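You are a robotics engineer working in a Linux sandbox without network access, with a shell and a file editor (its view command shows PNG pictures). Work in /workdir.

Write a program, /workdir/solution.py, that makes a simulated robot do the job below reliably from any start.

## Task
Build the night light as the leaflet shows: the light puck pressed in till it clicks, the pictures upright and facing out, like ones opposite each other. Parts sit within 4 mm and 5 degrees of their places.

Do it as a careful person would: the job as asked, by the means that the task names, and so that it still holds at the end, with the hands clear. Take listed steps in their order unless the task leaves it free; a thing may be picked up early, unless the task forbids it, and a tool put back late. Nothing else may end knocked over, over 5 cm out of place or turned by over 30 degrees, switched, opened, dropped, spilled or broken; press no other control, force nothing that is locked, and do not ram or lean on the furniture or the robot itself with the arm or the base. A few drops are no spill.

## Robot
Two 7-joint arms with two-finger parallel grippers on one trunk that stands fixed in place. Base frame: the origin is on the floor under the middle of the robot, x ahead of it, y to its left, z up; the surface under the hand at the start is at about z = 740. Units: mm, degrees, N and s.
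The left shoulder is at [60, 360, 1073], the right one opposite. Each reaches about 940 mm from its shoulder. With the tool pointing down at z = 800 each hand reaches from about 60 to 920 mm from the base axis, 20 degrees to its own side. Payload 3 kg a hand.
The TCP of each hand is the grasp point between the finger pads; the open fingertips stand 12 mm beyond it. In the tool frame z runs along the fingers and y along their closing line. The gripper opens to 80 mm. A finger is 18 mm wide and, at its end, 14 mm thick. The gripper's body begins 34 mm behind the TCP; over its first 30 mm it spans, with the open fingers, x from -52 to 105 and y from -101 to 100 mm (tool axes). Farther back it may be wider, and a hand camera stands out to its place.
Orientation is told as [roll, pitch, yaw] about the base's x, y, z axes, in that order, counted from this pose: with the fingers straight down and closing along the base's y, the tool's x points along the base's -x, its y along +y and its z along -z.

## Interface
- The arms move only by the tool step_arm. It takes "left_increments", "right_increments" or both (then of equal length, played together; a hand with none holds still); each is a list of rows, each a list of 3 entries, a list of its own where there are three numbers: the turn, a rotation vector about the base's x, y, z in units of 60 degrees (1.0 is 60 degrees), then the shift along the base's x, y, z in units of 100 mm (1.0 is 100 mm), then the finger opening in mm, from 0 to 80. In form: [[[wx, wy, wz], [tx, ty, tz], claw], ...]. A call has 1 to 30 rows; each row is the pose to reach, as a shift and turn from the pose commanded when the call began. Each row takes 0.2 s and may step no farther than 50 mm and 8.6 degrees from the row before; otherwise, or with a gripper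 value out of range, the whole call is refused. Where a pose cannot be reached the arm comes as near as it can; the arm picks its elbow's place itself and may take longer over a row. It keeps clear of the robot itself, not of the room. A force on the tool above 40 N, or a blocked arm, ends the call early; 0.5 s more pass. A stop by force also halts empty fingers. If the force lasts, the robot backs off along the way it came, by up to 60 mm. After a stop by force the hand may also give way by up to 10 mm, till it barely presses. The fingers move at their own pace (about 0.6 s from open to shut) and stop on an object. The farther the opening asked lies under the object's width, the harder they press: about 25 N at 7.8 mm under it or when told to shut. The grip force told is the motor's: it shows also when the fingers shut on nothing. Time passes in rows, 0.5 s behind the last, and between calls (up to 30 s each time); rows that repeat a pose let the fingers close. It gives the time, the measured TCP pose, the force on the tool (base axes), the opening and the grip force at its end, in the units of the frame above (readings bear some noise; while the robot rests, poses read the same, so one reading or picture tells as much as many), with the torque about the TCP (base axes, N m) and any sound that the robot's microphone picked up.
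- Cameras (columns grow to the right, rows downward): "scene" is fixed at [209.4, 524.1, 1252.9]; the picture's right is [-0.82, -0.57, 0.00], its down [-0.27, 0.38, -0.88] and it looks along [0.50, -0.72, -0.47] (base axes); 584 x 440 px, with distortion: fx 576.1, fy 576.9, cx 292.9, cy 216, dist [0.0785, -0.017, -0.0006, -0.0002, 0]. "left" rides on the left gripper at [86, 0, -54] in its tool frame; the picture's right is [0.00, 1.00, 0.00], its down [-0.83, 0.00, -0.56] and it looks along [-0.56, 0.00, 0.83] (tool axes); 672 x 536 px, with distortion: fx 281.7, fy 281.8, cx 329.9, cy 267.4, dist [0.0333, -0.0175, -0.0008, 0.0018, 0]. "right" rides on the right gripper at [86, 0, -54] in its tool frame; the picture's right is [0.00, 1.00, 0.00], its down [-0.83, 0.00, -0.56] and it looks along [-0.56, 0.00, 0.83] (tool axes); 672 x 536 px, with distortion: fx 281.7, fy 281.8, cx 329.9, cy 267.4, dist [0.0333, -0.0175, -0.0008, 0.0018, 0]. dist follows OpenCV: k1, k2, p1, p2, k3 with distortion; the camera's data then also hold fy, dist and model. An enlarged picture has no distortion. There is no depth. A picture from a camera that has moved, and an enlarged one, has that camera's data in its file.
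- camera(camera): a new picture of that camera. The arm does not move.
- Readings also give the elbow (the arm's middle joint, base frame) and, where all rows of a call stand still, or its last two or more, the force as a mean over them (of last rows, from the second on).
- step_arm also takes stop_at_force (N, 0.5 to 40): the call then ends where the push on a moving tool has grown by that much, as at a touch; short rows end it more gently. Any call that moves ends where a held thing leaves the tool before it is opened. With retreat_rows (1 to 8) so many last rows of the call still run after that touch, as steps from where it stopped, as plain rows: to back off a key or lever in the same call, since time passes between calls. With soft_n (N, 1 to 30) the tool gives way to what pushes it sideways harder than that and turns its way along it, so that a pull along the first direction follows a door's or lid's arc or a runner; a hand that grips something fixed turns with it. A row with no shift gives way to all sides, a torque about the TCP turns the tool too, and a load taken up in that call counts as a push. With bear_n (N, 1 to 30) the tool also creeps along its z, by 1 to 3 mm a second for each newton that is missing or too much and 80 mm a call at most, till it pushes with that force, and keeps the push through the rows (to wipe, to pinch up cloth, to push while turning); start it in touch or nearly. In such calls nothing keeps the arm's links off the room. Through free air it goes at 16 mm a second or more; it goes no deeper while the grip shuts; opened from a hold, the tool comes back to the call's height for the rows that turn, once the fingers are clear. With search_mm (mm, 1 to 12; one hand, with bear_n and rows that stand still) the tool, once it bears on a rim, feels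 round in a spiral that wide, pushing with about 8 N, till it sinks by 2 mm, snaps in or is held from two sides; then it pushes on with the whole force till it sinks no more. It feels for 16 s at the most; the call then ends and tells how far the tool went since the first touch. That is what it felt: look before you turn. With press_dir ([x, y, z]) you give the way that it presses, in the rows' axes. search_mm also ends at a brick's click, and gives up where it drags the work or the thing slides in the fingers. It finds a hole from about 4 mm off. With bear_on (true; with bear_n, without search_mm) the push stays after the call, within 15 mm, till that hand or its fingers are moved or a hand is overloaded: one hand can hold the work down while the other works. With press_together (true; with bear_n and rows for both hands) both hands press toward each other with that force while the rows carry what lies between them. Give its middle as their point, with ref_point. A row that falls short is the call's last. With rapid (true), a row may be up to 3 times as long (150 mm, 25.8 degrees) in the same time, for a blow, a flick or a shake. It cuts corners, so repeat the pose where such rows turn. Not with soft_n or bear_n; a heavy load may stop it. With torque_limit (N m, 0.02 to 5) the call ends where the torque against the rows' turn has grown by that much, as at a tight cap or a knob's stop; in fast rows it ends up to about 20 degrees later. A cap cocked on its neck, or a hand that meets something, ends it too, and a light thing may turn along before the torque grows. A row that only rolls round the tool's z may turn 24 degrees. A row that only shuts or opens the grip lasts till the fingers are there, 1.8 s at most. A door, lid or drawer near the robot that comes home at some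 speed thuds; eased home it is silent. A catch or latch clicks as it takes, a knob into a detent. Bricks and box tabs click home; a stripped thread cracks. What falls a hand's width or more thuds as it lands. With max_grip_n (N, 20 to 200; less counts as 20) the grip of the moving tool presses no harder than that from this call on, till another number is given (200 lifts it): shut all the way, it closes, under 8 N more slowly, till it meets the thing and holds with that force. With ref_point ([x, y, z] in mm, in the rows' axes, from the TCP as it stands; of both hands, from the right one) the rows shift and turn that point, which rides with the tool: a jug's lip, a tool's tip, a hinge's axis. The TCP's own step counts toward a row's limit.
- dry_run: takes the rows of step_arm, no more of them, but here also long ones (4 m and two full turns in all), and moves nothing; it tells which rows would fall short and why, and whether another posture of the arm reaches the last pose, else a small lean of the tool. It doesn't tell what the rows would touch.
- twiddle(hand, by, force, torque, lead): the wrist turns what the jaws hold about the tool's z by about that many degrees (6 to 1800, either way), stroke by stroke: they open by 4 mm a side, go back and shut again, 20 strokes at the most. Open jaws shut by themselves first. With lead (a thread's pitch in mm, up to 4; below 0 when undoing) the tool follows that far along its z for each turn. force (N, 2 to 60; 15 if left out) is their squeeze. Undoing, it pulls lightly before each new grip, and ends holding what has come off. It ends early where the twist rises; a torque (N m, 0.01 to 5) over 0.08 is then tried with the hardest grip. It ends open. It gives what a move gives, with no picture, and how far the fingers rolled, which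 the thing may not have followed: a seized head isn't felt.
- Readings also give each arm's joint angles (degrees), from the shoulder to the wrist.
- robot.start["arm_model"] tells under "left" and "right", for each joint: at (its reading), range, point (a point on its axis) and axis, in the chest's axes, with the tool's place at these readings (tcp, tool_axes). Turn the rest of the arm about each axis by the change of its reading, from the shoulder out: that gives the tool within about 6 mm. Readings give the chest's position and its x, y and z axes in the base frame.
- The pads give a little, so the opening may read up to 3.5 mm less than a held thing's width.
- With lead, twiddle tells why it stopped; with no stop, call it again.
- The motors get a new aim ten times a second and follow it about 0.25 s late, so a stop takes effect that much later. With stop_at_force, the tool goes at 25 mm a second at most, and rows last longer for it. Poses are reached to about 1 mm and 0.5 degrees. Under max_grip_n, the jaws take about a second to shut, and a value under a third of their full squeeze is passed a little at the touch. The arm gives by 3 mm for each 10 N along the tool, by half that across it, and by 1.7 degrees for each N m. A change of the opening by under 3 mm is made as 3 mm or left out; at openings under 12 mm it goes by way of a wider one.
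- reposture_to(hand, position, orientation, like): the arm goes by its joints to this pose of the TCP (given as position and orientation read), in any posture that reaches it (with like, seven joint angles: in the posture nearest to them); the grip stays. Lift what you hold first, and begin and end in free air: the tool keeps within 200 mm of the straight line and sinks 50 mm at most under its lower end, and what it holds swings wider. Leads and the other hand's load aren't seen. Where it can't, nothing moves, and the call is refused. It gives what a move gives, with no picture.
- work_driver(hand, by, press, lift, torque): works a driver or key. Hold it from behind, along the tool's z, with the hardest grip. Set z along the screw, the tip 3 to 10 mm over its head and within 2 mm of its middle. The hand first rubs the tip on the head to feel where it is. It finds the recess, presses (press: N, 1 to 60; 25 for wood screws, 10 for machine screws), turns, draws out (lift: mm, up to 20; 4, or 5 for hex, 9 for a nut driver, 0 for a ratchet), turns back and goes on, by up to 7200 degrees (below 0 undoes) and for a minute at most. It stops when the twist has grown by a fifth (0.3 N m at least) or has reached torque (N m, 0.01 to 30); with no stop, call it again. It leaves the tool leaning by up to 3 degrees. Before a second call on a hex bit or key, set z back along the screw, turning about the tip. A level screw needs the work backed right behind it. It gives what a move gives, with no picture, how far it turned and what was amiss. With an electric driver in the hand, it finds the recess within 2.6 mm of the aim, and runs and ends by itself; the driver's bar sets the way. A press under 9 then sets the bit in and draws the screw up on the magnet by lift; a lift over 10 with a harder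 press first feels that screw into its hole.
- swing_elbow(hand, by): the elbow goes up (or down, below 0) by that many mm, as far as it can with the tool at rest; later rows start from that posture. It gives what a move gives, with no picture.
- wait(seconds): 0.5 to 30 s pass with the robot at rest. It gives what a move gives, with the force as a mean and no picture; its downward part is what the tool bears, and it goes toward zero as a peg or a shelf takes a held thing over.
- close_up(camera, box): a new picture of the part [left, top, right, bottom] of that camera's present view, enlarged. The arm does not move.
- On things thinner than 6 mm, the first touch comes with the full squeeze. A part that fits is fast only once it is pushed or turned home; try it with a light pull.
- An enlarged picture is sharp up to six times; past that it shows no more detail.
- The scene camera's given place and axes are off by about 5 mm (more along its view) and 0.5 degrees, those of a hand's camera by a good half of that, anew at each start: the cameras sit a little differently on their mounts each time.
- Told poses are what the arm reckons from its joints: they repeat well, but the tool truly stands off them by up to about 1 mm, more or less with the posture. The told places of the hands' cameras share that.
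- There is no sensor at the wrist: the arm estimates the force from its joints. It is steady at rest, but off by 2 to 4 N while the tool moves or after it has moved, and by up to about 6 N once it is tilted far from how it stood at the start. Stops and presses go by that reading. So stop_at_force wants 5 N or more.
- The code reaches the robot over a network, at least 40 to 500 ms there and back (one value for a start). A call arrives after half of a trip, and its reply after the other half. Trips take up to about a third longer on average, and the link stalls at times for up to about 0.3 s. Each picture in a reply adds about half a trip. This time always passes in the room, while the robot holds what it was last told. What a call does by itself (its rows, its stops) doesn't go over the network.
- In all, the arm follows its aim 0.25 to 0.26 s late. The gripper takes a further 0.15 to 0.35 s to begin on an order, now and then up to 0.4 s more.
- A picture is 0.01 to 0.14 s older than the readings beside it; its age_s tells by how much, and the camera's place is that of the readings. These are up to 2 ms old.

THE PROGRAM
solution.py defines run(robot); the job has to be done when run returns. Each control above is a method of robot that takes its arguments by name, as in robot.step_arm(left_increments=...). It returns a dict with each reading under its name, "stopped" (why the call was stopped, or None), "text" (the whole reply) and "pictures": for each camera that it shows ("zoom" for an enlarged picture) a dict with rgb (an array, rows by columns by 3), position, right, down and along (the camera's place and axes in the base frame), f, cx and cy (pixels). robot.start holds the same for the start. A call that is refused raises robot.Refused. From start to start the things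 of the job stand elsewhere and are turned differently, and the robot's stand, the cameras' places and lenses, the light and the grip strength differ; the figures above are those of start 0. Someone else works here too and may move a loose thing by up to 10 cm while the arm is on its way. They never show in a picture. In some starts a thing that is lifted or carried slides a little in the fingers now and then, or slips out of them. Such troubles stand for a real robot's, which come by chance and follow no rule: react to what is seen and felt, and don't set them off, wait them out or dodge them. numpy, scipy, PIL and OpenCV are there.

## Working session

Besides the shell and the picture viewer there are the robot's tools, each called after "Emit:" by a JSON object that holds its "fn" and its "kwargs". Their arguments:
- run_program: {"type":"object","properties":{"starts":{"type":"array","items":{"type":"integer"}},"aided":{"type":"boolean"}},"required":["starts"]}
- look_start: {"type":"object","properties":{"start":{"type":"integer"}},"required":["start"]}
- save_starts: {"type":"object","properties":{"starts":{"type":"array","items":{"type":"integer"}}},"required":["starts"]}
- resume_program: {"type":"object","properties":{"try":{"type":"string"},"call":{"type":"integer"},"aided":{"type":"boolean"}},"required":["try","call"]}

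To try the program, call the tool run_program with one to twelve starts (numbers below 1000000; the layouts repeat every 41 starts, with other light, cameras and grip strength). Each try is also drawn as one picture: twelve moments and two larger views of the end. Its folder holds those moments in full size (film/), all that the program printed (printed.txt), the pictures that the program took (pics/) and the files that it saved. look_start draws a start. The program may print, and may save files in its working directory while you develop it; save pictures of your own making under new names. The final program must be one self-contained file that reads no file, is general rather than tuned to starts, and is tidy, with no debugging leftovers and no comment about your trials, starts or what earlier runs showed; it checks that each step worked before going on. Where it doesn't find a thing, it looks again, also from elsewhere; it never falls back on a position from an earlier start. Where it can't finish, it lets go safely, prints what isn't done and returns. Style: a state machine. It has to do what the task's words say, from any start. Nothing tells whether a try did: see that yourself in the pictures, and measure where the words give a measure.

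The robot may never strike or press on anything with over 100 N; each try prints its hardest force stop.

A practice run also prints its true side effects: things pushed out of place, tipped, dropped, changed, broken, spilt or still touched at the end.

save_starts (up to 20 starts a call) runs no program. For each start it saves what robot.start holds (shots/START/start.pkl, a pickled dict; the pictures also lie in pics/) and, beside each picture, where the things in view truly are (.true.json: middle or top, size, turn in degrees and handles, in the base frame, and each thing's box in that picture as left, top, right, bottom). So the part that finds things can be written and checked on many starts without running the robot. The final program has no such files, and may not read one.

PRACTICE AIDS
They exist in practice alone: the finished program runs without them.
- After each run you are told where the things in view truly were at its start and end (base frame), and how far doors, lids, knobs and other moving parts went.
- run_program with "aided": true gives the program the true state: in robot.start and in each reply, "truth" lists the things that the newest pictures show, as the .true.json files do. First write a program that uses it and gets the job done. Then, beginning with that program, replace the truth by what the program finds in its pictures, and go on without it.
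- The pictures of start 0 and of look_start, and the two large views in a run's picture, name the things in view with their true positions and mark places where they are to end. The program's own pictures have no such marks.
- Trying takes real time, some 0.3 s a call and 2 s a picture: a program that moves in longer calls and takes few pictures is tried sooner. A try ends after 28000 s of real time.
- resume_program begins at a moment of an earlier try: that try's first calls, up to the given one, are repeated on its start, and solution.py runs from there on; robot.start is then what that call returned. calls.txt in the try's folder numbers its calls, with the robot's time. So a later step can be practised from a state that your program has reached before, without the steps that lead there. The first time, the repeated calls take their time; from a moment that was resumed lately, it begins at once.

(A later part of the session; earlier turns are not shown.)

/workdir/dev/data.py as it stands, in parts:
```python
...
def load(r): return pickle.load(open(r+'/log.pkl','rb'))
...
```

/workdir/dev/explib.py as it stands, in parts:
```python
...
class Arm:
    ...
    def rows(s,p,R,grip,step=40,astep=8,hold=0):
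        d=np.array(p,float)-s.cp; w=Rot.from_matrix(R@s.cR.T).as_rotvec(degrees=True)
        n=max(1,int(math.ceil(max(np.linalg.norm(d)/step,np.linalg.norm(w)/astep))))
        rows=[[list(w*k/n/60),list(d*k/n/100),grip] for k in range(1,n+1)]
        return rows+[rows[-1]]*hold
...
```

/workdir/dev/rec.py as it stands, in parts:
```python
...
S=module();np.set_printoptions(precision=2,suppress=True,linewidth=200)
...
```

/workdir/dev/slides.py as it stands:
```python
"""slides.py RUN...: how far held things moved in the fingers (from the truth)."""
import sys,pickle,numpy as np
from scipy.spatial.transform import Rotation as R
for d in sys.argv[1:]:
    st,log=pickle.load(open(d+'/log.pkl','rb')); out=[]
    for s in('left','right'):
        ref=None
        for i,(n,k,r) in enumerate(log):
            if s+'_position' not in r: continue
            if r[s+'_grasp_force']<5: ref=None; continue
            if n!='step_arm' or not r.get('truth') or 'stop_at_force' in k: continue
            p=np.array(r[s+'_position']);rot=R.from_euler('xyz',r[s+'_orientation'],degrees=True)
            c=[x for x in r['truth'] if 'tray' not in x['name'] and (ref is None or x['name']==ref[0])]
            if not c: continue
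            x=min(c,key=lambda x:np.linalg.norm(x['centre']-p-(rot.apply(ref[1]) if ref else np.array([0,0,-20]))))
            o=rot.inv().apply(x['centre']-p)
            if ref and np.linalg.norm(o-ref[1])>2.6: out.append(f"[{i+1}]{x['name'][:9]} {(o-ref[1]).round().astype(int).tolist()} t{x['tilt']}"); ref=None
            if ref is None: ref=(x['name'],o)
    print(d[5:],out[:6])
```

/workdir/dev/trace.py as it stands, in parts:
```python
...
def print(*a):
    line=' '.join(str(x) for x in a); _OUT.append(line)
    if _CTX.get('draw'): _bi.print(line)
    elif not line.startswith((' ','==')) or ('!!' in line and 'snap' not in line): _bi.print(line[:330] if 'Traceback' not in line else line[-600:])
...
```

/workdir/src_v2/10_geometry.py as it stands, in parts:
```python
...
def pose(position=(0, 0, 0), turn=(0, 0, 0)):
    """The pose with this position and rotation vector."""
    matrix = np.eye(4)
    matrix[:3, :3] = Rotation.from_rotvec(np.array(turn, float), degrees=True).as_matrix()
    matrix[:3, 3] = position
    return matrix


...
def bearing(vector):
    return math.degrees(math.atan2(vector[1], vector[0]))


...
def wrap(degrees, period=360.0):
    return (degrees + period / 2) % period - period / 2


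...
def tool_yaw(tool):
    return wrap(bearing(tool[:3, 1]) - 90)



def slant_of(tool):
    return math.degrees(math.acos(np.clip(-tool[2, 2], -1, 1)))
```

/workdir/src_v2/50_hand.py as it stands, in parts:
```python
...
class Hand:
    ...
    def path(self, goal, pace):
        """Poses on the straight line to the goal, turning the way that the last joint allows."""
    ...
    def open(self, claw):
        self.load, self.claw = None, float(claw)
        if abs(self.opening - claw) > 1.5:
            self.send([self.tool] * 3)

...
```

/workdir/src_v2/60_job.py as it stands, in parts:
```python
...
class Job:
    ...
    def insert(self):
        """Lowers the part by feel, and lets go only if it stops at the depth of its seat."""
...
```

```bash
cd /workdir && for r in 133 134; do echo "##### $r"; n=$(grep -n 'INSERT: the right hand fell short' runs/018_start$r/trace.txt | cut -d: -f1); sed -n "$((n-30)),$((n+8))p" runs/018_start$r/trace.txt | grep -v 'fit\[' | cut -c1-230; done
```

```text
##### 133
    [212] r [ 661.3 -266.6  878.8] [ 0.  -0.2 47. ] F [ 1.2 -1.5 -0.3] o 22.0 0.0    q [-10  26  20 114 -13  41 -30]
    [213] r [ 666.3 -265.1  881.7] [  0.  -26.   93.7] F [-0.4  0.7  0.6] o 22.0 0.0    q [-40  37  46 114   0  41 -94]
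    [214] r [ 664.7 -264.6  866.7] [  0.1 -26.   93.5] F [ 1.9  1.  -1.1] o 22.0 0.1    q [-39  38  45 114   0  39 -94]
    [215] r [ 665.1 -265.3  847.1] [  0.  -26.   94.1] F [ 0.5  1.2 -0.6] o 22.0 0.1    q [-38  40  44 113  -1  38 -94]
    [217] r [ 665.5 -265.4  809.5] [ -0.1 -25.8  93.7] F [1.6 0.1 1. ] o 22.0 0.1 {'stop_at_force': 8}   q [-35  45  41 113  -3  34 -94]
    [218] r [ 665.  -264.8  809.1] [ -0.1 -25.8  93.7] F [ 3.   0.6 -0.1] o 22.0 0.0    q [-35  44  41 113  -3  34 -94]
    [219] r [ 665.2 -264.9  808.7] [ -0.1 -25.8  93.8] F [ 1.1  1.  -1.4] o 3.1 31.0 {'max_grip_n': 40}   q [-35  45  41 113  -3  34 -94]
    [220] r [ 665.2 -264.8  833. ] [  0.3 -26.1  93.6] F [1.  0.8 0. ] o 3.1 31.0    q [-37  42  43 113  -2  36 -94]
== carry panel [220] cpu 19
    [221] r [ 664.9 -265.3  947.4] [  0.3 -26.1  93.5] F [ 0.8 -0.3 -1.4] o 3.1 30.5    q [-44  30  51 113   5  48 -93]
    [222] r [693.4 -58.5 947.9] [  0.  -26.3 -56. ] F [ 0.2 -2.1 -1.5] o 3.1 31.2    q [ 48  36 -21  91 -17  55  97]
    [223] r [696.6 -39.1 947.5] [ -0.1 -26.  -70.8] F [ 0.5 -1.7 -0.9] o 3.1 31.2    q [ 48  42 -22  78 -12  67 107]
    [224] r [696.8 -39.  947.4] [  0.  -26.  -71.3] F [ 0.1 -1.8 -1.6] o 3.1 31.2    q [ 48  43 -22  78 -12  68 108]
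== align panel [224] cpu 19
    [227] r [696.6 -40.  914.5] [ -0.2 -25.6 -70.7] F [-0.6 -1.2 -1.2] o 3.1 31.5    q [ 48  44 -21  80 -11  64 108]
    [230] r [696.5 -39.7 913.9] [ -0.2 -25.5 -70.1] F [-1.1 -0.7 -0.1] o 3.1 31.2    q [ 48  44 -21  80 -11  64 108]
    [231] r [697.3 -40.6 913.9] [ -0.2 -25.5 -70.7] F [-0.5 -0.5 -0.4] o 3.1 31.3    q [ 48  45 -21  80 -11  64 108]
== insert panel [231] cpu 20
    [232] r [696.6 -39.4 903.8] [  0.  -26.  -70.7] F [-0.2  0.2 -1. ] o 3.1 31.1 {'stop_at_force': 8}   q [ 47  45 -20  80 -13  63 109]
    [233] r [697.2 -40.6 863.4] [  0.  -26.  -70.8] F [-0.8 -0.8  0.7] o 3.1 30.8 {'stop_at_force': 10}   q [ 33  47  -1  79 -28  63 118]
    [234] r [696.5 -40.8 952.9] [  0.  -26.  -70.7] F [ 0.4  0.  -1.6] o 3.1 31.4    q [ 32  40   1  78 -28  71 115]
INSERT: the right hand fell short
== survey panel [234] cpu 20
    [235] r [697.2 -41.2 992.8] [ -0.1 -26.  -70.7] F [-1.5 -1.3 -2. ] o 3.1 31.2    q [ 32  38   1  76 -27  75 113]
SURVEY: the right hand fell short
== survey panel [235] cpu 20
    [236] r [ 699.5 -129.6 1106.6] [ 0.1  0.  -0.3] F [-0.4 -0.4 -2.6] o 3.1 31.3    q [ 7 24 16 82 -6 75 24]
SURVEY: the right hand fell short
== survey panel [236] cpu 20
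    [237] r [ 559.3 -360.6 1106.3] [ 0.1  9.7 -0.3] F [ 0.7  1.  -1.1] o 3.1 31.0    q [ -7  -4   7 116   1  78   0]
##### 134
== grasp panel [241] cpu 24
    [242] r [ 663.5 -212.7  879.5] [-0.1 -0.1 38.9] F [-1.4 -0.4 -0.2] o 20.9 0.1    q [ 12  27   2 112  -2  42 -24]
    [243] r [ 668.3 -211.7  881.3] [  0.2 -26.   77.8] F [-1.  -0.4  0.3] o 20.9 0.2    q [-18  29  29 117  22  30 -89]
    [244] r [ 668.4 -213.2  867.2] [ -0.2 -26.   77.6] F [ 0.5 -0.6 -0.2] o 20.9 0.0    q [-18  30  29 117  22  28 -89]
    [245] r [ 667.3 -211.7  846.9] [ -0.1 -26.   77.6] F [-0.2  0.1  1.6] o 20.9 0.0    q [-17  33  29 117  22  26 -90]
    [247] r [ 668.1 -212.4  808.9] [ -0.1 -26.   77.6] F [0.6 0.9 1.8] o 20.9 0.1 {'stop_at_force': 8}   q [-16  38  28 116  21  22 -91]
    [248] r [ 668.3 -212.5  808.9] [  0.2 -25.9  77.8] F [ 0.3  0.5 -0.5] o 20.9 0.0    q [-16  38  28 116  20  23 -91]
    [249] r [ 668.3 -212.6  809.1] [  0.2 -25.9  77.8] F [ 0.4  0.3 -0.5] o 3.1 29.9 {'max_grip_n': 40}   q [-16  38  28 116  20  23 -91]
    [250] r [ 666.8 -212.   832.8] [  0.2 -25.8  77.8] F [-0.3  1.9 -1.7] o 3.1 30.4    q [-17  35  29 117  21  25 -90]
== carry panel [250] cpu 24
    [251] r [ 667.2 -212.5  947.6] [  0.2 -25.9  77.6] F [ 1.1 -0.1 -1.5] o 3.1 30.0    q [-20  21  31 117  22  37 -86]
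    [252] r [722.3   2.3 946.1] [ -0.1 -26.4 -72. ] F [-0.6 -0.8 -0.5] o 3.1 30.3    q [ 53  57 -34  58   2  77 103]
    [253] r [722.8   1.2 947.2] [  0.  -25.8 -72.4] F [-0.2  0.1 -1.5] o 3.1 29.9    q [ 53  57 -34  58   3  77 103]
== align panel [253] cpu 24
    [256] r [722.9   1.9 914.2] [ -0.1 -25.9 -71.8] F [-0.8 -0.6 -0.3] o 3.1 30.1    q [ 47  56 -22  59  -7  74 108]
    [259] r [723.6   2.1 914.4] [ -0.1 -25.9 -71.9] F [ 0.  -0.6 -0.5] o 3.1 29.8    q [ 47  56 -22  59  -7  74 108]
== insert panel [259] cpu 25
    [260] r [723.5   2.2 904.2] [ -0.1 -25.9 -71.8] F [-1.4 -0.1 -2.3] o 3.1 30.1 {'stop_at_force': 8}   q [ 44  56 -18  59 -11  74 109]
    [261] r [723.2   1.9 863.4] [ -0.1 -25.9 -71.8] F [-0.4 -1.  -1. ] o 3.1 29.6 {'stop_at_force': 10}   q [ 30  59   8  58 -33  74 119]
    [262] r [722.8   2.2 953.4] [ -0.1 -25.9 -71.8] F [-0.4  0.9 -3.4] o 3.1 30.0    q [ 31  53   8  56 -31  82 115]
INSERT: the right hand fell short
== survey panel [262] cpu 25
    [263] r [722.6   1.7 993.2] [ -0.2 -25.8 -71.8] F [-0.8 -0.3 -2.5] o 3.1 30.3    q [ 31  51   7  53 -30  86 113]
SURVEY: the right hand fell short
== survey panel [263] cpu 25
    [264] r [ 698.9 -130.2 1105.7] [0.3 0.2 0.3] F [ 0.4  0.1 -1.6] o 3.1 30.0    q [ -2  25  27  82 -11  76  26]
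SURVEY: the right hand fell short
== survey panel [264] cpu 25
    [265] r [ 559.6 -360.6 1106.4] [0.1 9.9 0.2] F [ 0.2 -1.3 -0.7] o 3.1 30.1    q [-19  -4  18 116   1  78  -1]
```

```bash
cd /workdir && python3 dev/judge.py runs/018_start* | grep -v 'leaflet\|spool\|coil\|hub\|lamp base\|parts tray' | cut -c1-220 | head -50; python3 dev/slides.py runs/018_start* | cut -c1-200
```

```text
## 018_start129 OK (13 seen) ['39:snap'] calls 391 t 579.8 {'locate': 13, 'make_room': 4, 'next_part': 14, 'survey': 3, 'withdraw': 1}
      [46] yellow diffuser [615, 301, 772] yaw -89 tilt 0
      [47] yellow diffuser [618, 310, 772] yaw -89 tilt 0
## 018_start130 OK (13 seen) ['55:snap'] calls 402 t 546.0 {'withdraw': 1}
## 018_start131 OK (12 seen) ['52:snap'] calls 402 t 529.3 {'grasp': 12, 'locate': 12, 'make_room': 3, 'next_part': 13, 'survey': 2, 'withdraw': 1}
## 018_start132 OK (12 seen) ['53:snap'] calls 370 t 608.3 {'withdraw': 1}
## 018_start133 BAD [('whale panel', [75.4, 194.6], 744.0, -15, 0), ('whale panel', 'faces in'), ('jellyfish panel', [31.0, 182.4], 744.0, -15, 0), ('jellyfish panel', 'faces in'), ('jellyfish panel', [246.8, 299.0], 102
      [236] jellyfish panel [689, -129, 1085] yaw 180 tilt 26
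      [237] jellyfish panel [546, -360, 1087] yaw 180 tilt 36
      [238] jellyfish panel [645, -229, 1088] yaw 180 tilt 41
      [239] jellyfish panel [690, -129, 1085] yaw 180 tilt 26
      [244] jellyfish panel [410, -399, 1075] yaw 180 tilt 26
## 018_start134 BAD [('whale panel', [44.3, 211.2], 744.0, -30, 0), ('whale panel', 'faces in'), ('jellyfish panel', [4.3, 188.7], 744.0, -30, 0), ('jellyfish panel', 'faces in'), ('jellyfish panel', [285.0, 334.6], 1020
      [264] jellyfish panel [689, -130, 1084] yaw -180 tilt 26
      [265] jellyfish panel [546, -361, 1087] yaw -180 tilt 36
      [266] jellyfish panel [645, -230, 1088] yaw -180 tilt 41
      [267] jellyfish panel [690, -130, 1084] yaw -180 tilt 26
      [272] jellyfish panel [409, -400, 1075] yaw -180 tilt 26
## 018_start135 OK (13 seen) ['54:snap'] calls 378 t 509.9 {'withdraw': 1}
## 018_start136 OK (13 seen) ['56:snap'] calls 384 t 550.0 {'withdraw': 1}
## 018_start137 OK (14 seen) ['41:snap'] calls 369 t 588.2 {'withdraw': 1}
## 018_start138 OK (14 seen) ['54:snap'] calls 380 t 583.4 {'withdraw': 1}
## 018_start139 OK (13 seen) ['38:snap'] calls 374 t 446.8 {'withdraw': 1}
## 018_start140 OK (14 seen) ['39:snap'] calls 379 t 512.6 {'grasp': 12, 'locate': 12, 'next_part': 13, 'survey': 2, 'withdraw': 1}
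      [260] whale panel [701, -164, 785] yaw -79 tilt 0
      [260] green lamp tray [647, -243, 751] yaw -79 tilt 0
      [261] jellyfish panel [656, -173, 785] yaw -79 tilt 0
      [294] lamp roof [658, -293, 768] yaw -78 tilt 0
018_start129 []
018_start130 []
018_start131 ['[358]lamp roof [1, 0, -23] t0']
018_start132 ['[351]lamp roof [-1, 2, -3] t0']
018_start133 []
018_start134 ['[34]light puc [0, 0, -120] t0']
018_start135 []
018_start136 []
018_start137 ['[66]yellow di [1, 1, 3] t1']
018_start138 []
018_start139 []
018_start140 []
```

```bash
cd /workdir && python3 - <<'E'
import pickle
for r,ns in (('133',(232,233,234,235)),('134',(261,))):
    st,log=pickle.load(open(f'runs/018_start{r}/log.pkl','rb'))
    for n in ns:
        name,kw,rep=log[n-1]
        print(r,n,len(kw['right_increments']),kw['right_increments'][-1],'stopped=',rep['stopped']); print('   ',rep['text'][:600].replace('\n',' | '))
print(st['arm_model']['right']['range'])
print([k for k in rep])
E
grep -h 'commanded pose' -r runs/*/trace.txt | sed 's/.*stopped in row [0-9]* //' | cut -c1-110 | sed 's/[0-9.]\+/N/g' | sort | uniq -c | sort -rn | head
```

```text
133 232 7 [[-0.0031669394878545264, -0.0031921472352623337, 0.0008825564576303499], [-0.005616619816827324, 0.004291974393457139, -0.1011313419929229], 0.0] stopped= None
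    clock: 419.3 | left_position: [466.1, 40.4, 983.9] | left_orientation: [0.2, -32.9, -26.0] | left_force: [-0.2, -0.8, -1.2] | left_torque: [-0.06, -0.23, 0.0] | left_opening: 80.1 | left_grasp_force: 0.0 | left_joint angles: [31.2, -3.9, 1.0, 148.2, -49.5, 4.6, 54.7] | left_elbow: [111.2, 326.9, 1394.0] | right_position: [696.6, -39.4, 903.8] | right_orientation: [0.0, -26.0, -70.7] | right_force: [-0.2, 0.2, -1.0] | right_torque: [0.06, -0.06, 0.25] | right_opening: 3.1 | right_grasp_force: 31.1 | right_joint angles: [46.8, 45.1, -19.5, 79.9, -13.1, 63.3, 109.4] | right_elbow: [270.9, -176.1, 1241.1] | right joints allow a tu
133 233 20 [[0.003705579408104949, 0.0023965234720613186, -0.0005633794486791467], [0.0013833801831719939, -0.00770802560654289, -0.7701313419929227], 0.0] stopped= None
    clock: 423.1 | left_position: [466.1, 40.3, 983.9] | left_orientation: [0.2, -32.9, -26.0] | left_force: [1.2, 0.2, -2.1] | left_torque: [-0.18, -0.09, -0.06] | left_opening: 80.1 | left_grasp_force: 0.1 | left_joint angles: [31.2, -3.9, 1.0, 148.2, -49.5, 4.6, 54.7] | left_elbow: [111.2, 326.9, 1394.0] | right_position: [697.2, -40.6, 863.4] | right_orientation: [0.0, -26.0, -70.8] | right_force: [-0.8, -0.8, 0.7] | right_torque: [0.06, -0.02, 0.17] | right_opening: 3.1 | right_grasp_force: 30.8 | right_joint angles: [32.9, 47.0, -0.9, 79.3, -27.9, 63.0, 117.9] | right_elbow: [301.8, -205.1, 1228.1] | right hand out of reach,
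133 234 12 [[0.0, 1.325231117276465e-17, 2.6504622345529306e-17], [0.0, 0.0, 0.9], 0.0] stopped= None
    clock: 426.5 | left_position: [466.1, 40.3, 983.9] | left_orientation: [0.2, -32.9, -26.0] | left_force: [1.1, 0.4, -2.3] | left_torque: [-0.22, -0.12, -0.08] | left_opening: 80.1 | left_grasp_force: 0.1 | left_joint angles: [31.2, -3.9, 1.0, 148.2, -49.5, 4.6, 54.7] | left_elbow: [111.2, 326.9, 1394.0] | right_position: [696.5, -40.8, 952.9] | right_orientation: [0.0, -26.0, -70.7] | right_force: [0.4, 0.0, -1.6] | right_torque: [-0.08, 0.13, 0.23] | right_opening: 3.1 | right_grasp_force: 31.4 | right_joint angles: [31.8, 40.0, 1.2, 78.0, -27.7, 70.9, 114.8] | right_elbow: [285.0, -218.1, 1261.9] | right joints allow a turn 
133 235 1 [[-0.003705579408104967, -0.0023965234720613672, 0.0005633794486791311], [-0.0023833801831722214, -0.0062919743934570956, 0.39923114393780795], 0.0] stopped= None
    clock: 427.6 | left_position: [466.3, 40.4, 983.8] | left_orientation: [0.2, -32.9, -26.0] | left_force: [1.4, 0.1, -2.2] | left_torque: [-0.17, -0.06, -0.09] | left_opening: 80.1 | left_grasp_force: 0.0 | left_joint angles: [31.2, -3.9, 1.0, 148.2, -49.5, 4.6, 54.7] | left_elbow: [111.2, 326.9, 1394.0] | right_position: [697.2, -41.2, 992.8] | right_orientation: [-0.1, -26.0, -70.7] | right_force: [-1.5, -1.3, -2.0] | right_torque: [0.09, 0.02, 0.26] | right_opening: 3.1 | right_grasp_force: 31.2 | right_joint angles: [32.0, 37.8, 1.2, 75.9, -26.9, 74.9, 112.9] | right_elbow: [277.9, -220.8, 1271.9] | right joints allow a tur
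134 261 20 [[-0.0007589466122884392, -0.0011545014945122138, 0.00014760902641070347], [-0.0009533647871955964, -0.0020857712520822936, -0.7713733487264562], 0.0] stopped= None
    clock: 397.2 | left_position: [492.4, 83.0, 985.7] | left_orientation: [0.0, -33.2, -27.0] | left_force: [-2.1, -1.0, -2.5] | left_torque: [-0.09, -0.51, 0.27] | left_opening: 79.9 | left_grasp_force: 0.0 | left_joint angles: [26.6, -4.6, 0.6, 151.3, -33.9, 0.1, 34.1] | left_elbow: [109.8, 334.1, 1394.9] | right_position: [723.2, 1.9, 863.4] | right_orientation: [-0.1, -25.9, -71.8] | right_force: [-0.4, -1.0, -1.0] | right_torque: [0.1, -0.01, -0.08] | right_opening: 3.1 | right_grasp_force: 29.6 | right_joint angles: [30.0, 58.8, 7.7, 58.3, -32.8, 74.1, 118.6] | right_elbow: [325.0, -193.8, 1166.9] | right hand out of reach,
[[-164.0, 164.0], [-99.0, 99.0], [-164.0, 164.0], [6.0, 174.0], [-164.0, 164.0], [-33.0, 179.0], [-209.0, 119.0]]
['stopped', 'text', 'clock', 'left_position', 'left_orientation', 'left_force', 'left_torque', 'left_opening', 'left_grasp_force', 'left_joint angles', 'left_elbow', 'right_position', 'right_orientation', 'right_force', 'right_torque', 'right_opening', 'right_grasp_force', 'right_joint angles', 'right_elbow', 'right hand out of reach, approached as far as the arm can', "right joints allow a turn about the tool's z of", 'chest position', 'chest axes', 'truth', 'pictures']
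    228 (left hand): the force on the tool changed by as much as was asked; the commanded pose now lies on the row's l
    201 (right hand): the force on the tool changed by as much as was asked; the commanded pose now lies on the row's 
      2 (right hand): the held thing left the tool; the commanded pose is now the measured one  q [-N  N  N N -N
      2 (right hand): the force on the tool passed its limit at N N (the readings are from after the stop); the comma
      1 (right hand): the held thing left the tool; the commanded pose is now the measured one  q [-N  N  N  N -N
      1 (left hand): the held thing left the tool; the commanded pose is now the measured one  q [ N  N   N N   N 
      1 (left hand): the held thing left the tool; the commanded pose is now the measured one  q [ -N  N   N N  -N 
      1 (left hand): the force on the tool passed its limit at N N (the readings are from after the stop); the comman
```

```bash
cd /workdir && python3 - <<'E'
import pickle,glob,re,collections
c=collections.Counter();ex={}
for f in sorted(glob.glob('runs/*/log.pkl')):
    try: st,log=pickle.load(open(f,'rb'))
    except Exception: continue
    for i,(n,k,r) in enumerate(log):
        if n!='step_arm': continue
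        t=r['text'].split('\n')[0]
        key=re.sub(r'-?[\d.]+','N',t)[:260]+' ||'+('S' if r['stopped'] else '-')
        c[key]+=1; ex[key]=(f[5:-8],i+1)
for k,v in c.most_common(30): print(v,k,ex[k])
E
sed -n '/== locate panel \[20/,+12p' runs/018_start133/trace.txt | cut -c1-200
```

```text
== locate panel [208] cpu 18
    [209] r [ 661.6 -266.1  879.2] [ 0.1 -0.1 47.2] F [ 1.8 -1.1 -0.1] o 50.0 0.0    q [-10  27  20 114 -13  42 -30]
    [210] r [ 661.3 -266.6  878.8] [ 0.  -0.2 47. ] F [ 1.3 -1.4 -0.4] o 80.1 0.1    q [-10  26  20 114 -13  41 -30]
    fit[211] PANEL at [ 665.35 -265.07  744.26] yaw 3.7 lean [-0. -0.] moved [3.78 1.41 0.26] [-0.   -0.   -0.27] support 0.98
== grasp panel [211] cpu 19
    [212] r [ 661.3 -266.6  878.8] [ 0.  -0.2 47. ] F [ 1.2 -1.5 -0.3] o 22.0 0.0    q [-10  26  20 114 -13  41 -30]
    [213] r [ 666.3 -265.1  881.7] [  0.  -26.   93.7] F [-0.4  0.7  0.6] o 22.0 0.0    q [-40  37  46 114   0  41 -94]
    [214] r [ 664.7 -264.6  866.7] [  0.1 -26.   93.5] F [ 1.9  1.  -1.1] o 22.0 0.1    q [-39  38  45 114   0  39 -94]
    [215] r [ 665.1 -265.3  847.1] [  0.  -26.   94.1] F [ 0.5  1.2 -0.6] o 22.0 0.1    q [-38  40  44 113  -1  38 -94]
    fit[216] PANEL at [ 665.78 -264.93  744.44] yaw 3.6 lean [-0. -0.] moved [0.44 0.14 0.17] [-0.   -0.   -0.11] support 1.00
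    [217] r [ 665.5 -265.4  809.5] [ -0.1 -25.8  93.7] F [1.6 0.1 1. ] o 22.0 0.1 {'stop_at_force': 8}   q [-35  45  41 113  -3  34 -94]
    [218] r [ 665.  -264.8  809.1] [ -0.1 -25.8  93.7] F [ 3.   0.6 -0.1] o 22.0 0.0    q [-35  44  41 113  -3  34 -94]
    [219] r [ 665.2 -264.9  808.7] [ -0.1 -25.8  93.8] F [ 1.1  1.  -1.4] o 3.1 31.0 {'max_grip_n': 40}   q [-35  45  41 113  -3  34 -94]Traceback (most recent call last):
  File "<stdin>", line 6, in <module>
ValueError: too many values to unpack (expected 3)
```

```bash
cd /workdir && python3 - <<'E'
import pickle,glob,re,collections,sys
sys.path.insert(0,'dev')
from rec import S
import numpy as np
from scipy.spatial.transform import Rotation as R
c=collections.Counter();ex={};rows=[]
for f in sorted(glob.glob('runs/*/log.pkl')):
    try: st,log=pickle.load(open(f,'rb'))
    except Exception: continue
    for i,(n,k,r) in enumerate(log):
        for key in r:
            if not re.match(r'(left|right)_|chest|truth|pictures|stopped|text|clock',key):
                kk=n+': '+key; c[kk]+=1; ex[kk]=(f[5:-8],i+1,str(r[key])[:200])
        if n=='step_arm':
            s='left' if 'left_increments' in k else 'right'
            T=S.pose(r[s+'_position'],R.from_euler('xyz',r[s+'_orientation'],degrees=True).as_rotvec(degrees=True))@S.FINGERS_DOWN
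            rows.append((s,T,np.array(r[s+'_joint angles']),f[5:-8],i+1,r[s+'_elbow']))
for k,v in c.most_common(30): print(v,k[:120],ex[k])
pickle.dump(rows,open('/tmp/rows.pkl','wb')); print(len(rows))
print(st['arm_model']['right'])
E
grep -l dry_run -r runs/*/calls.txt | head
```

```text
runs/005_start6/calls.txtTraceback (most recent call last):
  File "<stdin>", line 10, in <module>
ValueError: too many values to unpack (expected 3)
```

```bash
cd /workdir && python3 - <<'E'
import pickle,glob,re,collections,sys
sys.path.insert(0,'dev')
from rec import S
import numpy as np
from scipy.spatial.transform import Rotation as R
c=collections.Counter();ex={};rows=[]
for f in sorted(glob.glob('runs/*/log.pkl')):
    try: st,log=pickle.load(open(f,'rb')); assert len(log[0])==3
    except Exception: continue
    for i,(n,k,r) in enumerate(log):
        for key in r:
            if not re.match(r'(left|right)_|chest|truth|pictures|stopped|text|clock',key):
                kk=n+': '+key; c[kk]+=1; ex[kk]=(f[5:-8],i+1,str(r[key])[:200])
        if n=='step_arm':
            s='left' if 'left_increments' in k else 'right'
            T=S.pose(r[s+'_position'],R.from_euler('xyz',r[s+'_orientation'],degrees=True).as_rotvec(degrees=True))@S.FINGERS_DOWN
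            rows.append((s,T,np.array(r[s+'_joint angles']),f[5:-8],i+1,r[s+'_elbow']))
for k,v in c.most_common(30): print(v,k[:120],ex[k])
pickle.dump(rows,open('/tmp/rows.pkl','wb')); print(len(rows))
print(st['arm_model']['right'])
E
grep dry_run runs/005_start6/calls.txt | head -3 | cut -c1-300; ls runs/005_start6; grep -i -B1 -A3 'dry' runs/005_start6/printed.txt | head -30 | cut -c1-400
```

```text
10122 step_arm: left joints allow a turn about the tool's z of ('018_start140', 379, '[260.0, -180.0]')
7967 step_arm: right joints allow a turn about the tool's z of ('018_start140', 378, '[160.0, -260.0]')
1240 step_arm: stops so far ('014_start49', 389, '1, the hardest at 40 N')
471 camera: taken ('018_start140', 249, '')
89 close_up: 0.97 times; it has an f, cx and cy of its own ('018_start139', 361, '')
76 close_up: 3.14 times; it has an f, cx and cy of its own ('018_start140', 367, '')
70 step_arm: heard ('018_start140', 39, 'snap')
61 close_up: 2.83 times; it has an f, cx and cy of its own ('018_start135', 26, '')
55 close_up: 2.06 times; it has an f, cx and cy of its own ('018_start140', 66, '')
52 close_up: 2.86 times; it has an f, cx and cy of its own ('018_start140', 269, '')
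52 close_up: 3.26 times; it has an f, cx and cy of its own ('018_start139', 372, '')
51 close_up: 2.35 times; it has an f, cx and cy of its own ('018_start136', 155, '')
48 close_up: 2.84 times; it has an f, cx and cy of its own ('018_start138', 62, '')
48 close_up: 2.15 times; it has an f, cx and cy of its own ('018_start140', 321, '')
46 close_up: 2.09 times; it has an f, cx and cy of its own ('018_start138', 321, '')
46 close_up: 2.90 times; it has an f, cx and cy of its own ('018_start135', 269, '')
46 close_up: 3.39 times; it has an f, cx and cy of its own ('018_start136', 184, '')
45 close_up: 3.10 times; it has an f, cx and cy of its own ('018_start137', 357, '')
43 close_up: 3.41 times; it has an f, cx and cy of its own ('018_start139', 198, '')
43 close_up: 2.30 times; it has an f, cx and cy of its own ('018_start139', 235, '')
42 close_up: 1.41 times; it has an f, cx and cy of its own ('015_start83', 41, '')
42 close_up: 3.28 times; it has an f, cx and cy of its own ('018_start139', 107, '')
42 close_up: 2.11 times; it has an f, cx and cy of its own ('018_start138', 287, '')
41 close_up: 2.45 times; it has an f, cx and cy of its own ('018_start140', 156, '')
41 close_up: 1.45 times; it has an f, cx and cy of its own ('018_start138', 349, '')
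41 close_up: 2.34 times; it has an f, cx and cy of its own ('018_start137', 274, '')
41 close_up: 3.23 times; it has an f, cx and cy of its own ('018_start137', 181, '')
40 close_up: 2.46 times; it has an f, cx and cy of its own ('018_start140', 282, '')
40 close_up: 2.92 times; it has an f, cx and cy of its own ('018_start139', 265, '')
40 close_up: 1.42 times; it has an f, cx and cy of its own ('018_start139', 341, '')
18089
{'at': [7.81, -8.55, 5.8, 130.45, 1.03, 58.05, 13.04], 'range': [[-164.0, 164.0], [-99.0, 99.0], [-164.0, 164.0], [6.0, 174.0], [-164.0, 164.0], [-33.0, 179.0], [-209.0, 119.0]], 'point': [[60.0, -360.0, 0.0], [60.0, -360.0, 0.0], [13.5, -366.4, 312.5], [92.8, -347.1, 324.7], [452.4, -262.4, 191.5], [452.4, -262.4, 191.5], [538.2, -242.6, 84.5]], 'axis': [[0.0, 0.0, 1.0], [-0.136, 0.9907, 0.0], [-0.1472, -0.0202, 0.9889], [-0.2343, 0.972, -0.015], [0.8268, 0.1911, -0.5291], [-0.2251, 0.9743, 0.0002], [0.0001, 0.0002, -1.0]], 'slides': [False, False, False, False, False, False, False], 'tcp': [538.2, -242.6, -15.5], 'tool_axes': [[-1.0, 0.0006, -0.0001], [0.0006, 1.0, 0.0002], [0.0001, 0.0002, -1.0]]}
19 18.2 s dry_run
20 18.3 s dry_run
21 18.4 s dry_run
calls.txt
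film
film.png
pics
printed.txt
solution.py
```

```bash
cd /workdir && grep -n -B8 -A6 'dry_run' runs/005_start6/solution.py | cut -c1-200 | head -60; cut -c1-420 runs/005_start6/printed.txt | grep -i 'row\|reach\|posture' | head -12
```

```text
62-    for side,A in (('left',L),('right',R)):
63-      for x in (700,800,860,900):
64-        for z in (850,950):
65-          for y in (-150,50):
66-            for yaw in (-170,-90,0,90,170):
67-                d=(np.array([x,y,z])-A.cp)/100
68-                if side=='left' and x>=860 and y==-150 and z==850 and yaw in(0,90):
69-                    w=Rot.from_matrix(yawR(yaw)@A.cR.T).as_rotvec(degrees=True)/60
70:                    r=robot.dry_run(**{side+'_increments':[[list(w),list(d),40]]}); print(x,y,z,yaw,r)
860 -150 850 0 {'stopped': None, 'text': 'left hand would fall short: row 1 (row 1: the arm is stretched; short by 155.0 mm and 29.0 degrees; no clear posture reaches the last pose from here)', 'left hand would fall short': 'row 1 (row 1: the arm is stretched; short by 155.0 mm and 29.0 degrees; no clear posture reaches the last pose from here)', 'pictures': {}}
860 -150 850 90 {'stopped': None, 'text': 'left hand would fall short: row 1 (row 1: joint 7 at its end (1 is at the shoulder); short by 155.0 mm and 0.0 degrees; no clear posture reaches the last pose from here)', 'left hand would fall short': 'row 1 (row 1: joint 7 at its end (1 is at the shoulder); short by 155.0 mm and 0.0 degrees; no clear posture reaches the last pose from here)', 'pictures': {}}
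900 -150 850 0 {'stopped': None, 'text': 'left hand would fall short: row 1 (row 1: the arm is stretched; short by 190.0 mm and 34.0 degrees; no clear posture reaches the last pose from here)', 'left hand would fall short': 'row 1 (row 1: the arm is stretched; short by 190.0 mm and 34.0 degrees; no clear posture reaches the last pose from here)', 'pictures': {}}
900 -150 850 90 {'stopped': None, 'text': 'left hand would fall short: row 1 (row 1: joint 7 at its end (1 is at the shoulder); short by 189.0 mm and 0.0 degrees; no clear posture reaches the last pose from here)', 'left hand would fall short': 'row 1 (row 1: joint 7 at its end (1 is at the shoulder); short by 189.0 mm and 0.0 degrees; no clear posture reaches the last pose from here)', 'pictures': {}}
```

```bash
cd /workdir && python3 - <<'E'
import pickle,sys,glob
sys.path.insert(0,'dev')
from rec import S
import numpy as np
rows=pickle.load(open('/tmp/rows.pkl','rb'))
st,log=pickle.load(open('runs/018_start133/log.pkl','rb'))
print({k:v for k,v in log[232][2].items() if 'reach' in k or 'allow' in k}); print(log[232][2]['text'][560:900])
print(st['arm_model']['left']['range'][6])
for side in('left','right'):
    sg=1 if side=='left' else -1; sh=np.array([60,360*sg,1073.]); rr=st['arm_model'][side]['range'][6]
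    D=[]
    for s,T,q,run,n,e in rows:
        if s!=side or int(run[:3])<13: continue
        b=S.bearing(T[:3,3]-sh); mid=sg*np.mean(rr)+b; y=mid+S.wrap(S.tool_yaw(T)-mid)
        roll=sg*(y-b); pitch=np.degrees(np.arcsin(T[2,0]))
        D.append((roll,q[6],S.slant_of(T),q[0],q[2],q[4],b,T[2,3],np.linalg.norm(T[:2,3]-sh[:2])))
    D=np.array(D)
    for lo,hi in((0,3),(10,18),(20,40)):
        m=(D[:,2]>lo)&(D[:,2]<hi)
        for a,bb in((-230,-150),(-150,-60),(-60,40),(40,80),(80,100),(100,130)):
            mm=m&(D[:,0]>a)&(D[:,0]<bb)
            if mm.sum(): print(side,'slant',lo,'roll',a,bb,'n',mm.sum(),'q7-roll pct',np.percentile(D[mm,1]-D[mm,0],[0,5,50,95,100]).round(0),'max q7',D[mm,1].max())
E
```

```text
{'right hand out of reach, approached as far as the arm can': 'row 12 (row 12: the arm would meet the other arm; short by 6.0 mm and 0.0 degrees)', "right joints allow a turn about the tool's z of": [0.0, -340.0]}
-205.1, 1228.1]
right hand out of reach, approached as far as the arm can: row 12 (row 12: the arm would meet the other arm; short by 6.0 mm and 0.0 degrees)
right joints allow a turn about the tool's z of: [0.0, -340.0]
chest position: [0.0, 0.1, 1073.0]
chest axes: [[1.0, 0.0, 0.0], [0.0, 1.0, 0.0], [0.0, 0.0, 1.0]]
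[-209.0, 119.0]
left slant 0 roll -230 -150 n 23 q7-roll pct [ 1.  3. 12. 23. 23.] max q7 -129.0
left slant 0 roll -150 -60 n 1151 q7-roll pct [-4.  0. 10. 19. 25.] max q7 -43.7
left slant 0 roll -60 40 n 3772 q7-roll pct [-24.   1.   5.  13.  27.] max q7 50.4
left slant 0 roll 40 80 n 699 q7-roll pct [-4.  1.  4. 14. 18.] max q7 75.6
left slant 0 roll 80 100 n 9 q7-roll pct [-12. -11.  -7.   3.   3.] max q7 101.5
left slant 0 roll 100 130 n 5 q7-roll pct [-9. -9. -1.  2.  2.] max q7 112.8
left slant 10 roll -230 -150 n 66 q7-roll pct [13. 16. 35. 45. 48.] max q7 -118.9
left slant 10 roll -60 40 n 318 q7-roll pct [-21.  -4.   5.  18.  20.] max q7 34.5
left slant 10 roll 40 80 n 13 q7-roll pct [10. 11. 11. 13. 13.] max q7 72.2
left slant 20 roll -60 40 n 276 q7-roll pct [-51. -40.  23.  48.  55.] max q7 77.2
right slant 0 roll -230 -150 n 319 q7-roll pct [-2.  9. 16. 26. 29.] max q7 -127.8
right slant 0 roll -150 -60 n 1973 q7-roll pct [-12.   1.  10.  28.  36.] max q7 -28.4
right slant 0 roll -60 40 n 1518 q7-roll pct [-26.  -6.   6.  23.  34.] max q7 46.9
right slant 0 roll 40 80 n 312 q7-roll pct [-11.  -1.   2.  15.  19.] max q7 95.7
right slant 0 roll 80 100 n 104 q7-roll pct [-14.  -7.  -2.   7.   8.] max q7 102.4
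right slant 0 roll 100 130 n 122 q7-roll pct [-5. -4. -2.  4. 11.] max q7 118.9
right slant 10 roll -230 -150 n 50 q7-roll pct [ 9.  9. 12. 27. 27.] max q7 -171.5
right slant 10 roll -150 -60 n 152 q7-roll pct [-17. -15.  16.  33.  37.] max q7 -38.2
right slant 10 roll -60 40 n 223 q7-roll pct [-17. -13.   0.  22.  33.] max q7 23.9
right slant 10 roll 40 80 n 32 q7-roll pct [-15. -15.   9.  24.  24.] max q7 99.6
right slant 10 roll 80 100 n 18 q7-roll pct [-18. -18. -14.   5.   5.] max q7 104.7
right slant 10 roll 100 130 n 11 q7-roll pct [ 4.  4.  9. 10. 10.] max q7 110.4
right slant 20 roll -230 -150 n 11 q7-roll pct [31. 32. 38. 48. 48.] max q7 -117.6
right slant 20 roll -150 -60 n 71 q7-roll pct [-27. -26.  -9.  29.  31.] max q7 -36.1
right slant 20 roll -60 40 n 9 q7-roll pct [-34. -34. -31. -27. -25.] max q7 -79.5
right slant 20 roll 80 100 n 11 q7-roll pct [-20.  -5.  11.  19.  20.] max q7 117.9
right slant 20 roll 100 130 n 20 q7-roll pct [-29. -29. -24.  15.  18.] max q7 118.6
```

```bash
cd /workdir && python3 - <<'E'
import pickle,glob,re,sys
import numpy as np
for f in sorted(glob.glob('runs/*/log.pkl')):
    try: st,log=pickle.load(open(f,'rb')); assert len(log[0])==3
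    except Exception: continue
    for i,(n,k,r) in enumerate(log):
        for key in r:
            if 'out of reach' in key: print(f[5:-8],i+1,key[:10],r[key][:110])
        if r['stopped'] and 'left the tool' in r['stopped']:
            s='left' if 'left_increments' in k else 'right'
            j=max(j for j in range(i) if 'max_grip_n' in log[j][1])
            print('   SLIP',f[5:-8],i+1,'calls after grip',i-j,'opening',log[j][2][s+'_opening'],'moved',np.round(np.array(r[s+'_position'])-log[j][2][s+'_position']),'dt',round(r['clock']-log[j][2]['clock'],1))
E
cat dev/replay.py | head -40
```

```text
   SLIP 014_start58 177 calls after grip 2 opening 16.1 moved [ -0.  -1. 113.] dt 2.9
   SLIP 014_start59 341 calls after grip 1 opening 3.0 moved [-1. -1. 24.] dt 1.7
   SLIP 015_start60 366 calls after grip 1 opening 20.9 moved [-1. -0. 24.] dt 1.2
   SLIP 018_start131 358 calls after grip 1 opening 20.8 moved [ 0. -1. 23.] dt 1.2
018_start133 233 right hand row 12 (row 12: the arm would meet the other arm; short by 6.0 mm and 0.0 degrees)
   SLIP 018_start134 34 calls after grip 2 opening 13.2 moved [ -0.   0. 120.] dt 3.0
018_start134 261 right hand row 12 (row 12: the arm would meet the other arm; short by 6.0 mm and 0.0 degrees)
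"""replay.py RUN [draw]: runs the try's own solution.py (or the present one with 'new') on its recorded replies."""
import sys,pickle,glob,os,cv2,numpy as np,shutil
run=sys.argv[1].rstrip('/')
st,log=pickle.load(open(run+'/log.pkl','rb'))
files=sorted((f for f in glob.glob(run+'/pics/*.png') if '/000_' not in f),key=lambda f:int(f.split('/')[-1].split('_')[0]))
def rgb(n,k): return cv2.imread(files.pop(0) if n else f'{run}/pics/000_{k}.png')[...,::-1].copy()
for k,p in st['pictures'].items(): p['rgb']=rgb(0,k)
class End(BaseException): pass
class R:
    start=st;n=0
    class Refused(Exception): pass
    def __getattr__(s,name):
        def call(**kw):
            if s.n>=len(log) or log[s.n][0]!=name: print('DIVERGED at',s.n+1,name); raise End
            r=dict(log[s.n][2]); s.n+=1
            r['pictures']={k:dict(p,rgb=rgb(s.n,k)) for k,p in r['pictures'].items()}
            return r
        return call
src='/workdir/solution.py' if 'new' in sys.argv else run+'/solution.py'
import types
m=types.ModuleType('sol');sys.modules['sol']=m;exec(compile(open(src).read(),src,'exec'),m.__dict__)
shutil.rmtree('/workdir/pics/fits',ignore_errors=True);os.makedirs('/workdir/pics/fits');m._CTX['draw']='/workdir/pics/fits'
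try: m.run(R())
except End: pass
```

```bash
cd /workdir && n=$(grep -n 'GRASP: the panel is not' runs/018_start140/trace.txt | cut -d: -f1); sed -n "$((n-14)),$((n+2))p" runs/018_start140/trace.txt | cut -c1-250; echo; n=$(grep -n 'no way' runs/018_start129/trace.txt | cut -d: -f1); sed -n "$((n-6)),$((n+40))p" runs/018_start129/trace.txt | grep -v 'fit\[.*\(BASE\|POST\)' | cut -c1-170
```

```text
    fit[229] PANEL at [662.56 -25.94 760.  ] yaw 135.2 lean [-0.46 -0.04] moved [ 0.31 -0.31  0.14] [-0.46 -0.03  0.28] support 0.96
    fit[229] PANEL at [662.56 -25.94 760.  ] yaw 135.2 lean [-0.46 -0.04] moved [ 0.31 -0.31 -5.86] [-0.46 -0.03  0.28] support 0.96
== next_part panel [229] cpu 19
    [230] l [420.   61.  991.6] [  0.1 -33.1 -15. ] F [-1.8 -0.9  0.9] o 79.8 0.0    q [-26 -40  80 153  65  18 -15]
== locate panel [230] cpu 19
    [231] r [ 619.5 -158.2  882.5] [-0.2 -2.4 80. ] F [-0.8 -0.8  1.8] o 80.1 0.0    q [ 10  23  10 119  -3  38 -59]
    [232] r [ 611.1 -185.   878.4] [ 0.2  0.  50.9] F [ 0.1 -0.4  2.6] o 80.1 0.0    q [ 14  21   4 121  -2  38 -32]
    fit[233] PANEL at [ 612.14 -183.4   743.99] yaw 11.6 lean [-0. -0.] moved [ 0.86  1.83 -0.01] [-0.   -0.   -0.42] support 0.95
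== grasp panel [233] cpu 19
    [234] r [ 611.1 -185.   878.2] [ 0.2  0.  51.1] F [ 0.  -0.6  2.6] o 22.2 0.1    q [ 14  21   4 121  -2  38 -32]
    [235] r [ 611.7 -182.8  878.6] [  0.1   0.1 101.9] F [ 0.1 -1.9  1.6] o 22.2 0.0    q [  6  22  12 121  -7  38 -79]
    [236] r [ 612.5 -183.4  865.7] [ -0.1   0.1 101.2] F [-1.6 -0.8  2.5] o 22.2 0.0    q [  6  23  12 121  -8  37 -78]
    [237] r [ 612.  -183.8  845.1] [ -0.2   0.1 101.7] F [ 0.2 -0.9  2.6] o 22.2 0.0    q [  6  26  11 121  -9  34 -78]
    fit[238] PANEL at [ 612.96 -188.16  744.03] yaw 11.6 lean [-0. -0.] moved [ 0.82 -4.77  0.05] [ 0.   -0.    0.05] support 0.81
GRASP: the panel is not between the fingers
== survey panel [238] cpu 19
    [239] r [ 611.8 -183.9  844.7] [ -0.1   0.1 101.7] F [ 0.4 -1.1  2.4] o 30.0 0.0    q [  6  26  11 121  -9  34 -78]

== next_part post [203] cpu 23
    [204] l [496. 191. 989.] [  0.1 -33.2 -33.2] F [-2.7 -1.1 -1. ] o 80.0 0.1    q [ 28 -12   0 157  50   3 -54]
== locate panel [204] cpu 23
    [205] r [ 569.2 -103.9  878. ] [  0.    0.3 -42. ] F [ 0.   0.  -0.7] o 80.0 0.1    q [ 15  20  11 123  -6  37  73]
    fit[206] PANEL at [ 569.72 -103.42  744.37] yaw 5.0 lean [-0.  0.] moved [0.24 0.65 0.37] [-0.    0.   -0.98] support 0.94
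LOCATE: the right hand has no way to get at its work
== survey panel [206] cpu 23
    [207] r [ 570.4 -103.2  940.1] [  0.    0.3 -42. ] F [ 0.8  0.4 -1.4] o 80.0 0.2    q [ 15  14  12 122  -4  45  71]
    [208] r [ 659.6 -230.6 1070.2] [ 0.2 14.9  0.1] F [ 0.5  0.4 -1.5] o 80.0 0.1    q [ 2 21 12 88 -1 86 13]
    [209] l [ 660.2  129.  1069.2] [-0.1 15.3  0.2] F [-1.4  0.1  2.7] o 80.0 0.1    q [ 1 29 24 79 -5 88 25]
    fit[211] PANEL at [707.72  83.53 763.78] yaw -165.5 lean [-0. -0.] moved [-4.94  1.46 -0.03] [ 0.   -0.    2.42] support 0.53
    fit[211] PANEL at [ 568.95 -103.83  744.09] yaw 3.9 lean [ 0. -0.] moved [-0.53  2.75  0.09] [ 0.   -0.   -2.07] support 0.88
    fit[211] ROOF at [ 646.9  -215.07  744.35] yaw 5.1 lean [-0.  0.] moved [-0.6  -0.07  0.35] [-0.    0.    0.08] support 0.74
== make_room panel [211] cpu 29
    [212] r [ 419.9 -398.7 1058.6] [-0.1 -0.2 -0.1] F [-0.2 -0.3  0. ] o 80.0 0.1    q [ -7 -33   1 152   1  60  -6]
    [213] l [617.6 107.3 906.2] [ 0.  -0.1 12. ] F [-0.9 -0.5 -2. ] o 80.0 0.0    q [  5  24  20 113 -12  44  44]
    [214] l [617.7 107.5 906.6] [ 0.  -0.1 12. ] F [-0.9 -0.5 -1.6] o 30.8 0.0    q [  5  24  20 113 -12  45  44]
    [216] l [617.1 109.  845.3] [ 0.1  0.  12. ] F [-0.4  0.7  0. ] o 30.8 0.1    q [  7  31  18 113 -14  38  46]
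    [218] l [616.8 109.4 823.1] [ 0.1  0.  12. ] F [-0.4 -1.1 -1.2] o 30.8 0.0 {'stop_at_force': 8}   q [  8  33  16 113 -16  36  46]
    [219] l [617.6 109.5 822.8] [ 0.   0.  11.5] F [-0.7 -1.5 -1.4] o 16.0 22.4 {'max_grip_n': 25}   q [  8  33  17 113 -16  36  46]
    [220] l [603.4 101.1 826.9] [-0.2  0.2 18.2] F [-0.5 -0.4 -1.3] o 16.0 22.1 {'stop_at_force': 15}   q [ 10  31  16 115 -14  35  53]
    [221] l [603.5 101.1 826.9] [-0.2  0.2 18.2] F [-0.8 -0.3 -1.1] o 30.8 0.1    q [ 10  31  16 115 -14  35  53]
    [222] l [603.2 101.5 906.7] [ 0.1  0.1 18.2] F [-0.9 -1.4  0.2] o 30.8 0.2    q [  8  22  18 116 -10  44  50]
== make_room panel [223] cpu 30
== next_part panel [223] cpu 30
    [224] l [474.7 170.7 987.8] [  0.2 -33.1 -27.7] F [ 0.1 -0.4 -1.6] o 30.8 0.1    q [ 31 -15  -5 163   9  -2 -11]
== locate panel [224] cpu 30
    [225] r [ 569.9 -104.4  880.3] [-0.3  0.5 47.1] F [ 0.9  0.2 -0.1] o 80.0 0.1    q [ 12  20  15 122  -9  38 -14]
    fit[226] PANEL at [ 570.14 -103.61  744.65] yaw 5.0 lean [0. 0.] moved [1.2  0.22 0.56] [0.   0.   1.03] support 0.96
== grasp panel [226] cpu 31
    [227] r [ 569.4 -104.4  880. ] [-0.3  0.4 47. ] F [ 0.4  0.  -0.6] o 22.2 0.0    q [ 12  20  15 123  -9  38 -14]
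    [228] r [ 569.7 -103.8  879.7] [ 0.2 -0.5 94.9] F [ 0.  -0.2 -0.5] o 22.2 0.0    q [  3  22  23 123 -13  38 -60]
    [229] r [ 570.4 -103.6  865.6] [-0.1  0.  94.8] F [0.  0.5 0.4] o 22.2 0.0    q [  4  23  22 123 -14  36 -58]
    [230] r [ 570.  -102.6  846.3] [ 0.2  0.2 95.3] F [0.8 0.3 0.1] o 22.2 0.0    q [  5  26  21 122 -16  35 -57]
    [231] r [ 570.3 -104.9  844.7] [-0.1 -0.1 94.7] F [ 1.2  0.7 -0.1] o 22.2 0.0    q [  5  26  21 123 -16  34 -57]
    [232] r [ 569.7 -103.   846.2] [-0.2 -0.1 94.7] F [ 1.2 -0.2  0.1] o 22.2 0.0    q [  5  26  21 123 -16  34 -57]
    [233] r [ 570.8 -104.   844.9] [ 0.3  0.2 95.2] F [ 0.9 -0.7  0. ] o 22.2 0.0    q [  5  26  21 122 -16  35 -58]
    fit[234] PANEL at [ 569.91 -104.78  744.71] yaw 5.0 lean [0. 0.] moved [-0.24 -1.17  0.06] [-0.    0.    0.02] support 0.99
    [235] r [ 569.7 -103.3  808.1] [-0.1 -0.1 95.2] F [0.9 0.4 0.2] o 22.2 0.1 {'stop_at_force': 8}   q [  7  30  19 122 -19  30 -56]
    [236] r [ 569.7 -103.3  808.2] [-0.1 -0.1 94.7] F [ 1.   0.6 -0.3] o 22.2 0.1    q [  7  30  19 122 -19  30 -55]
    [237] r [ 569.7 -103.3  807.9] [-0.1 -0.1 94.7] F [ 0.1 -0.3  0.7] o 3.1 36.8 {'max_grip_n': 40}   q [  7  30  19 122 -19  30 -55]
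```

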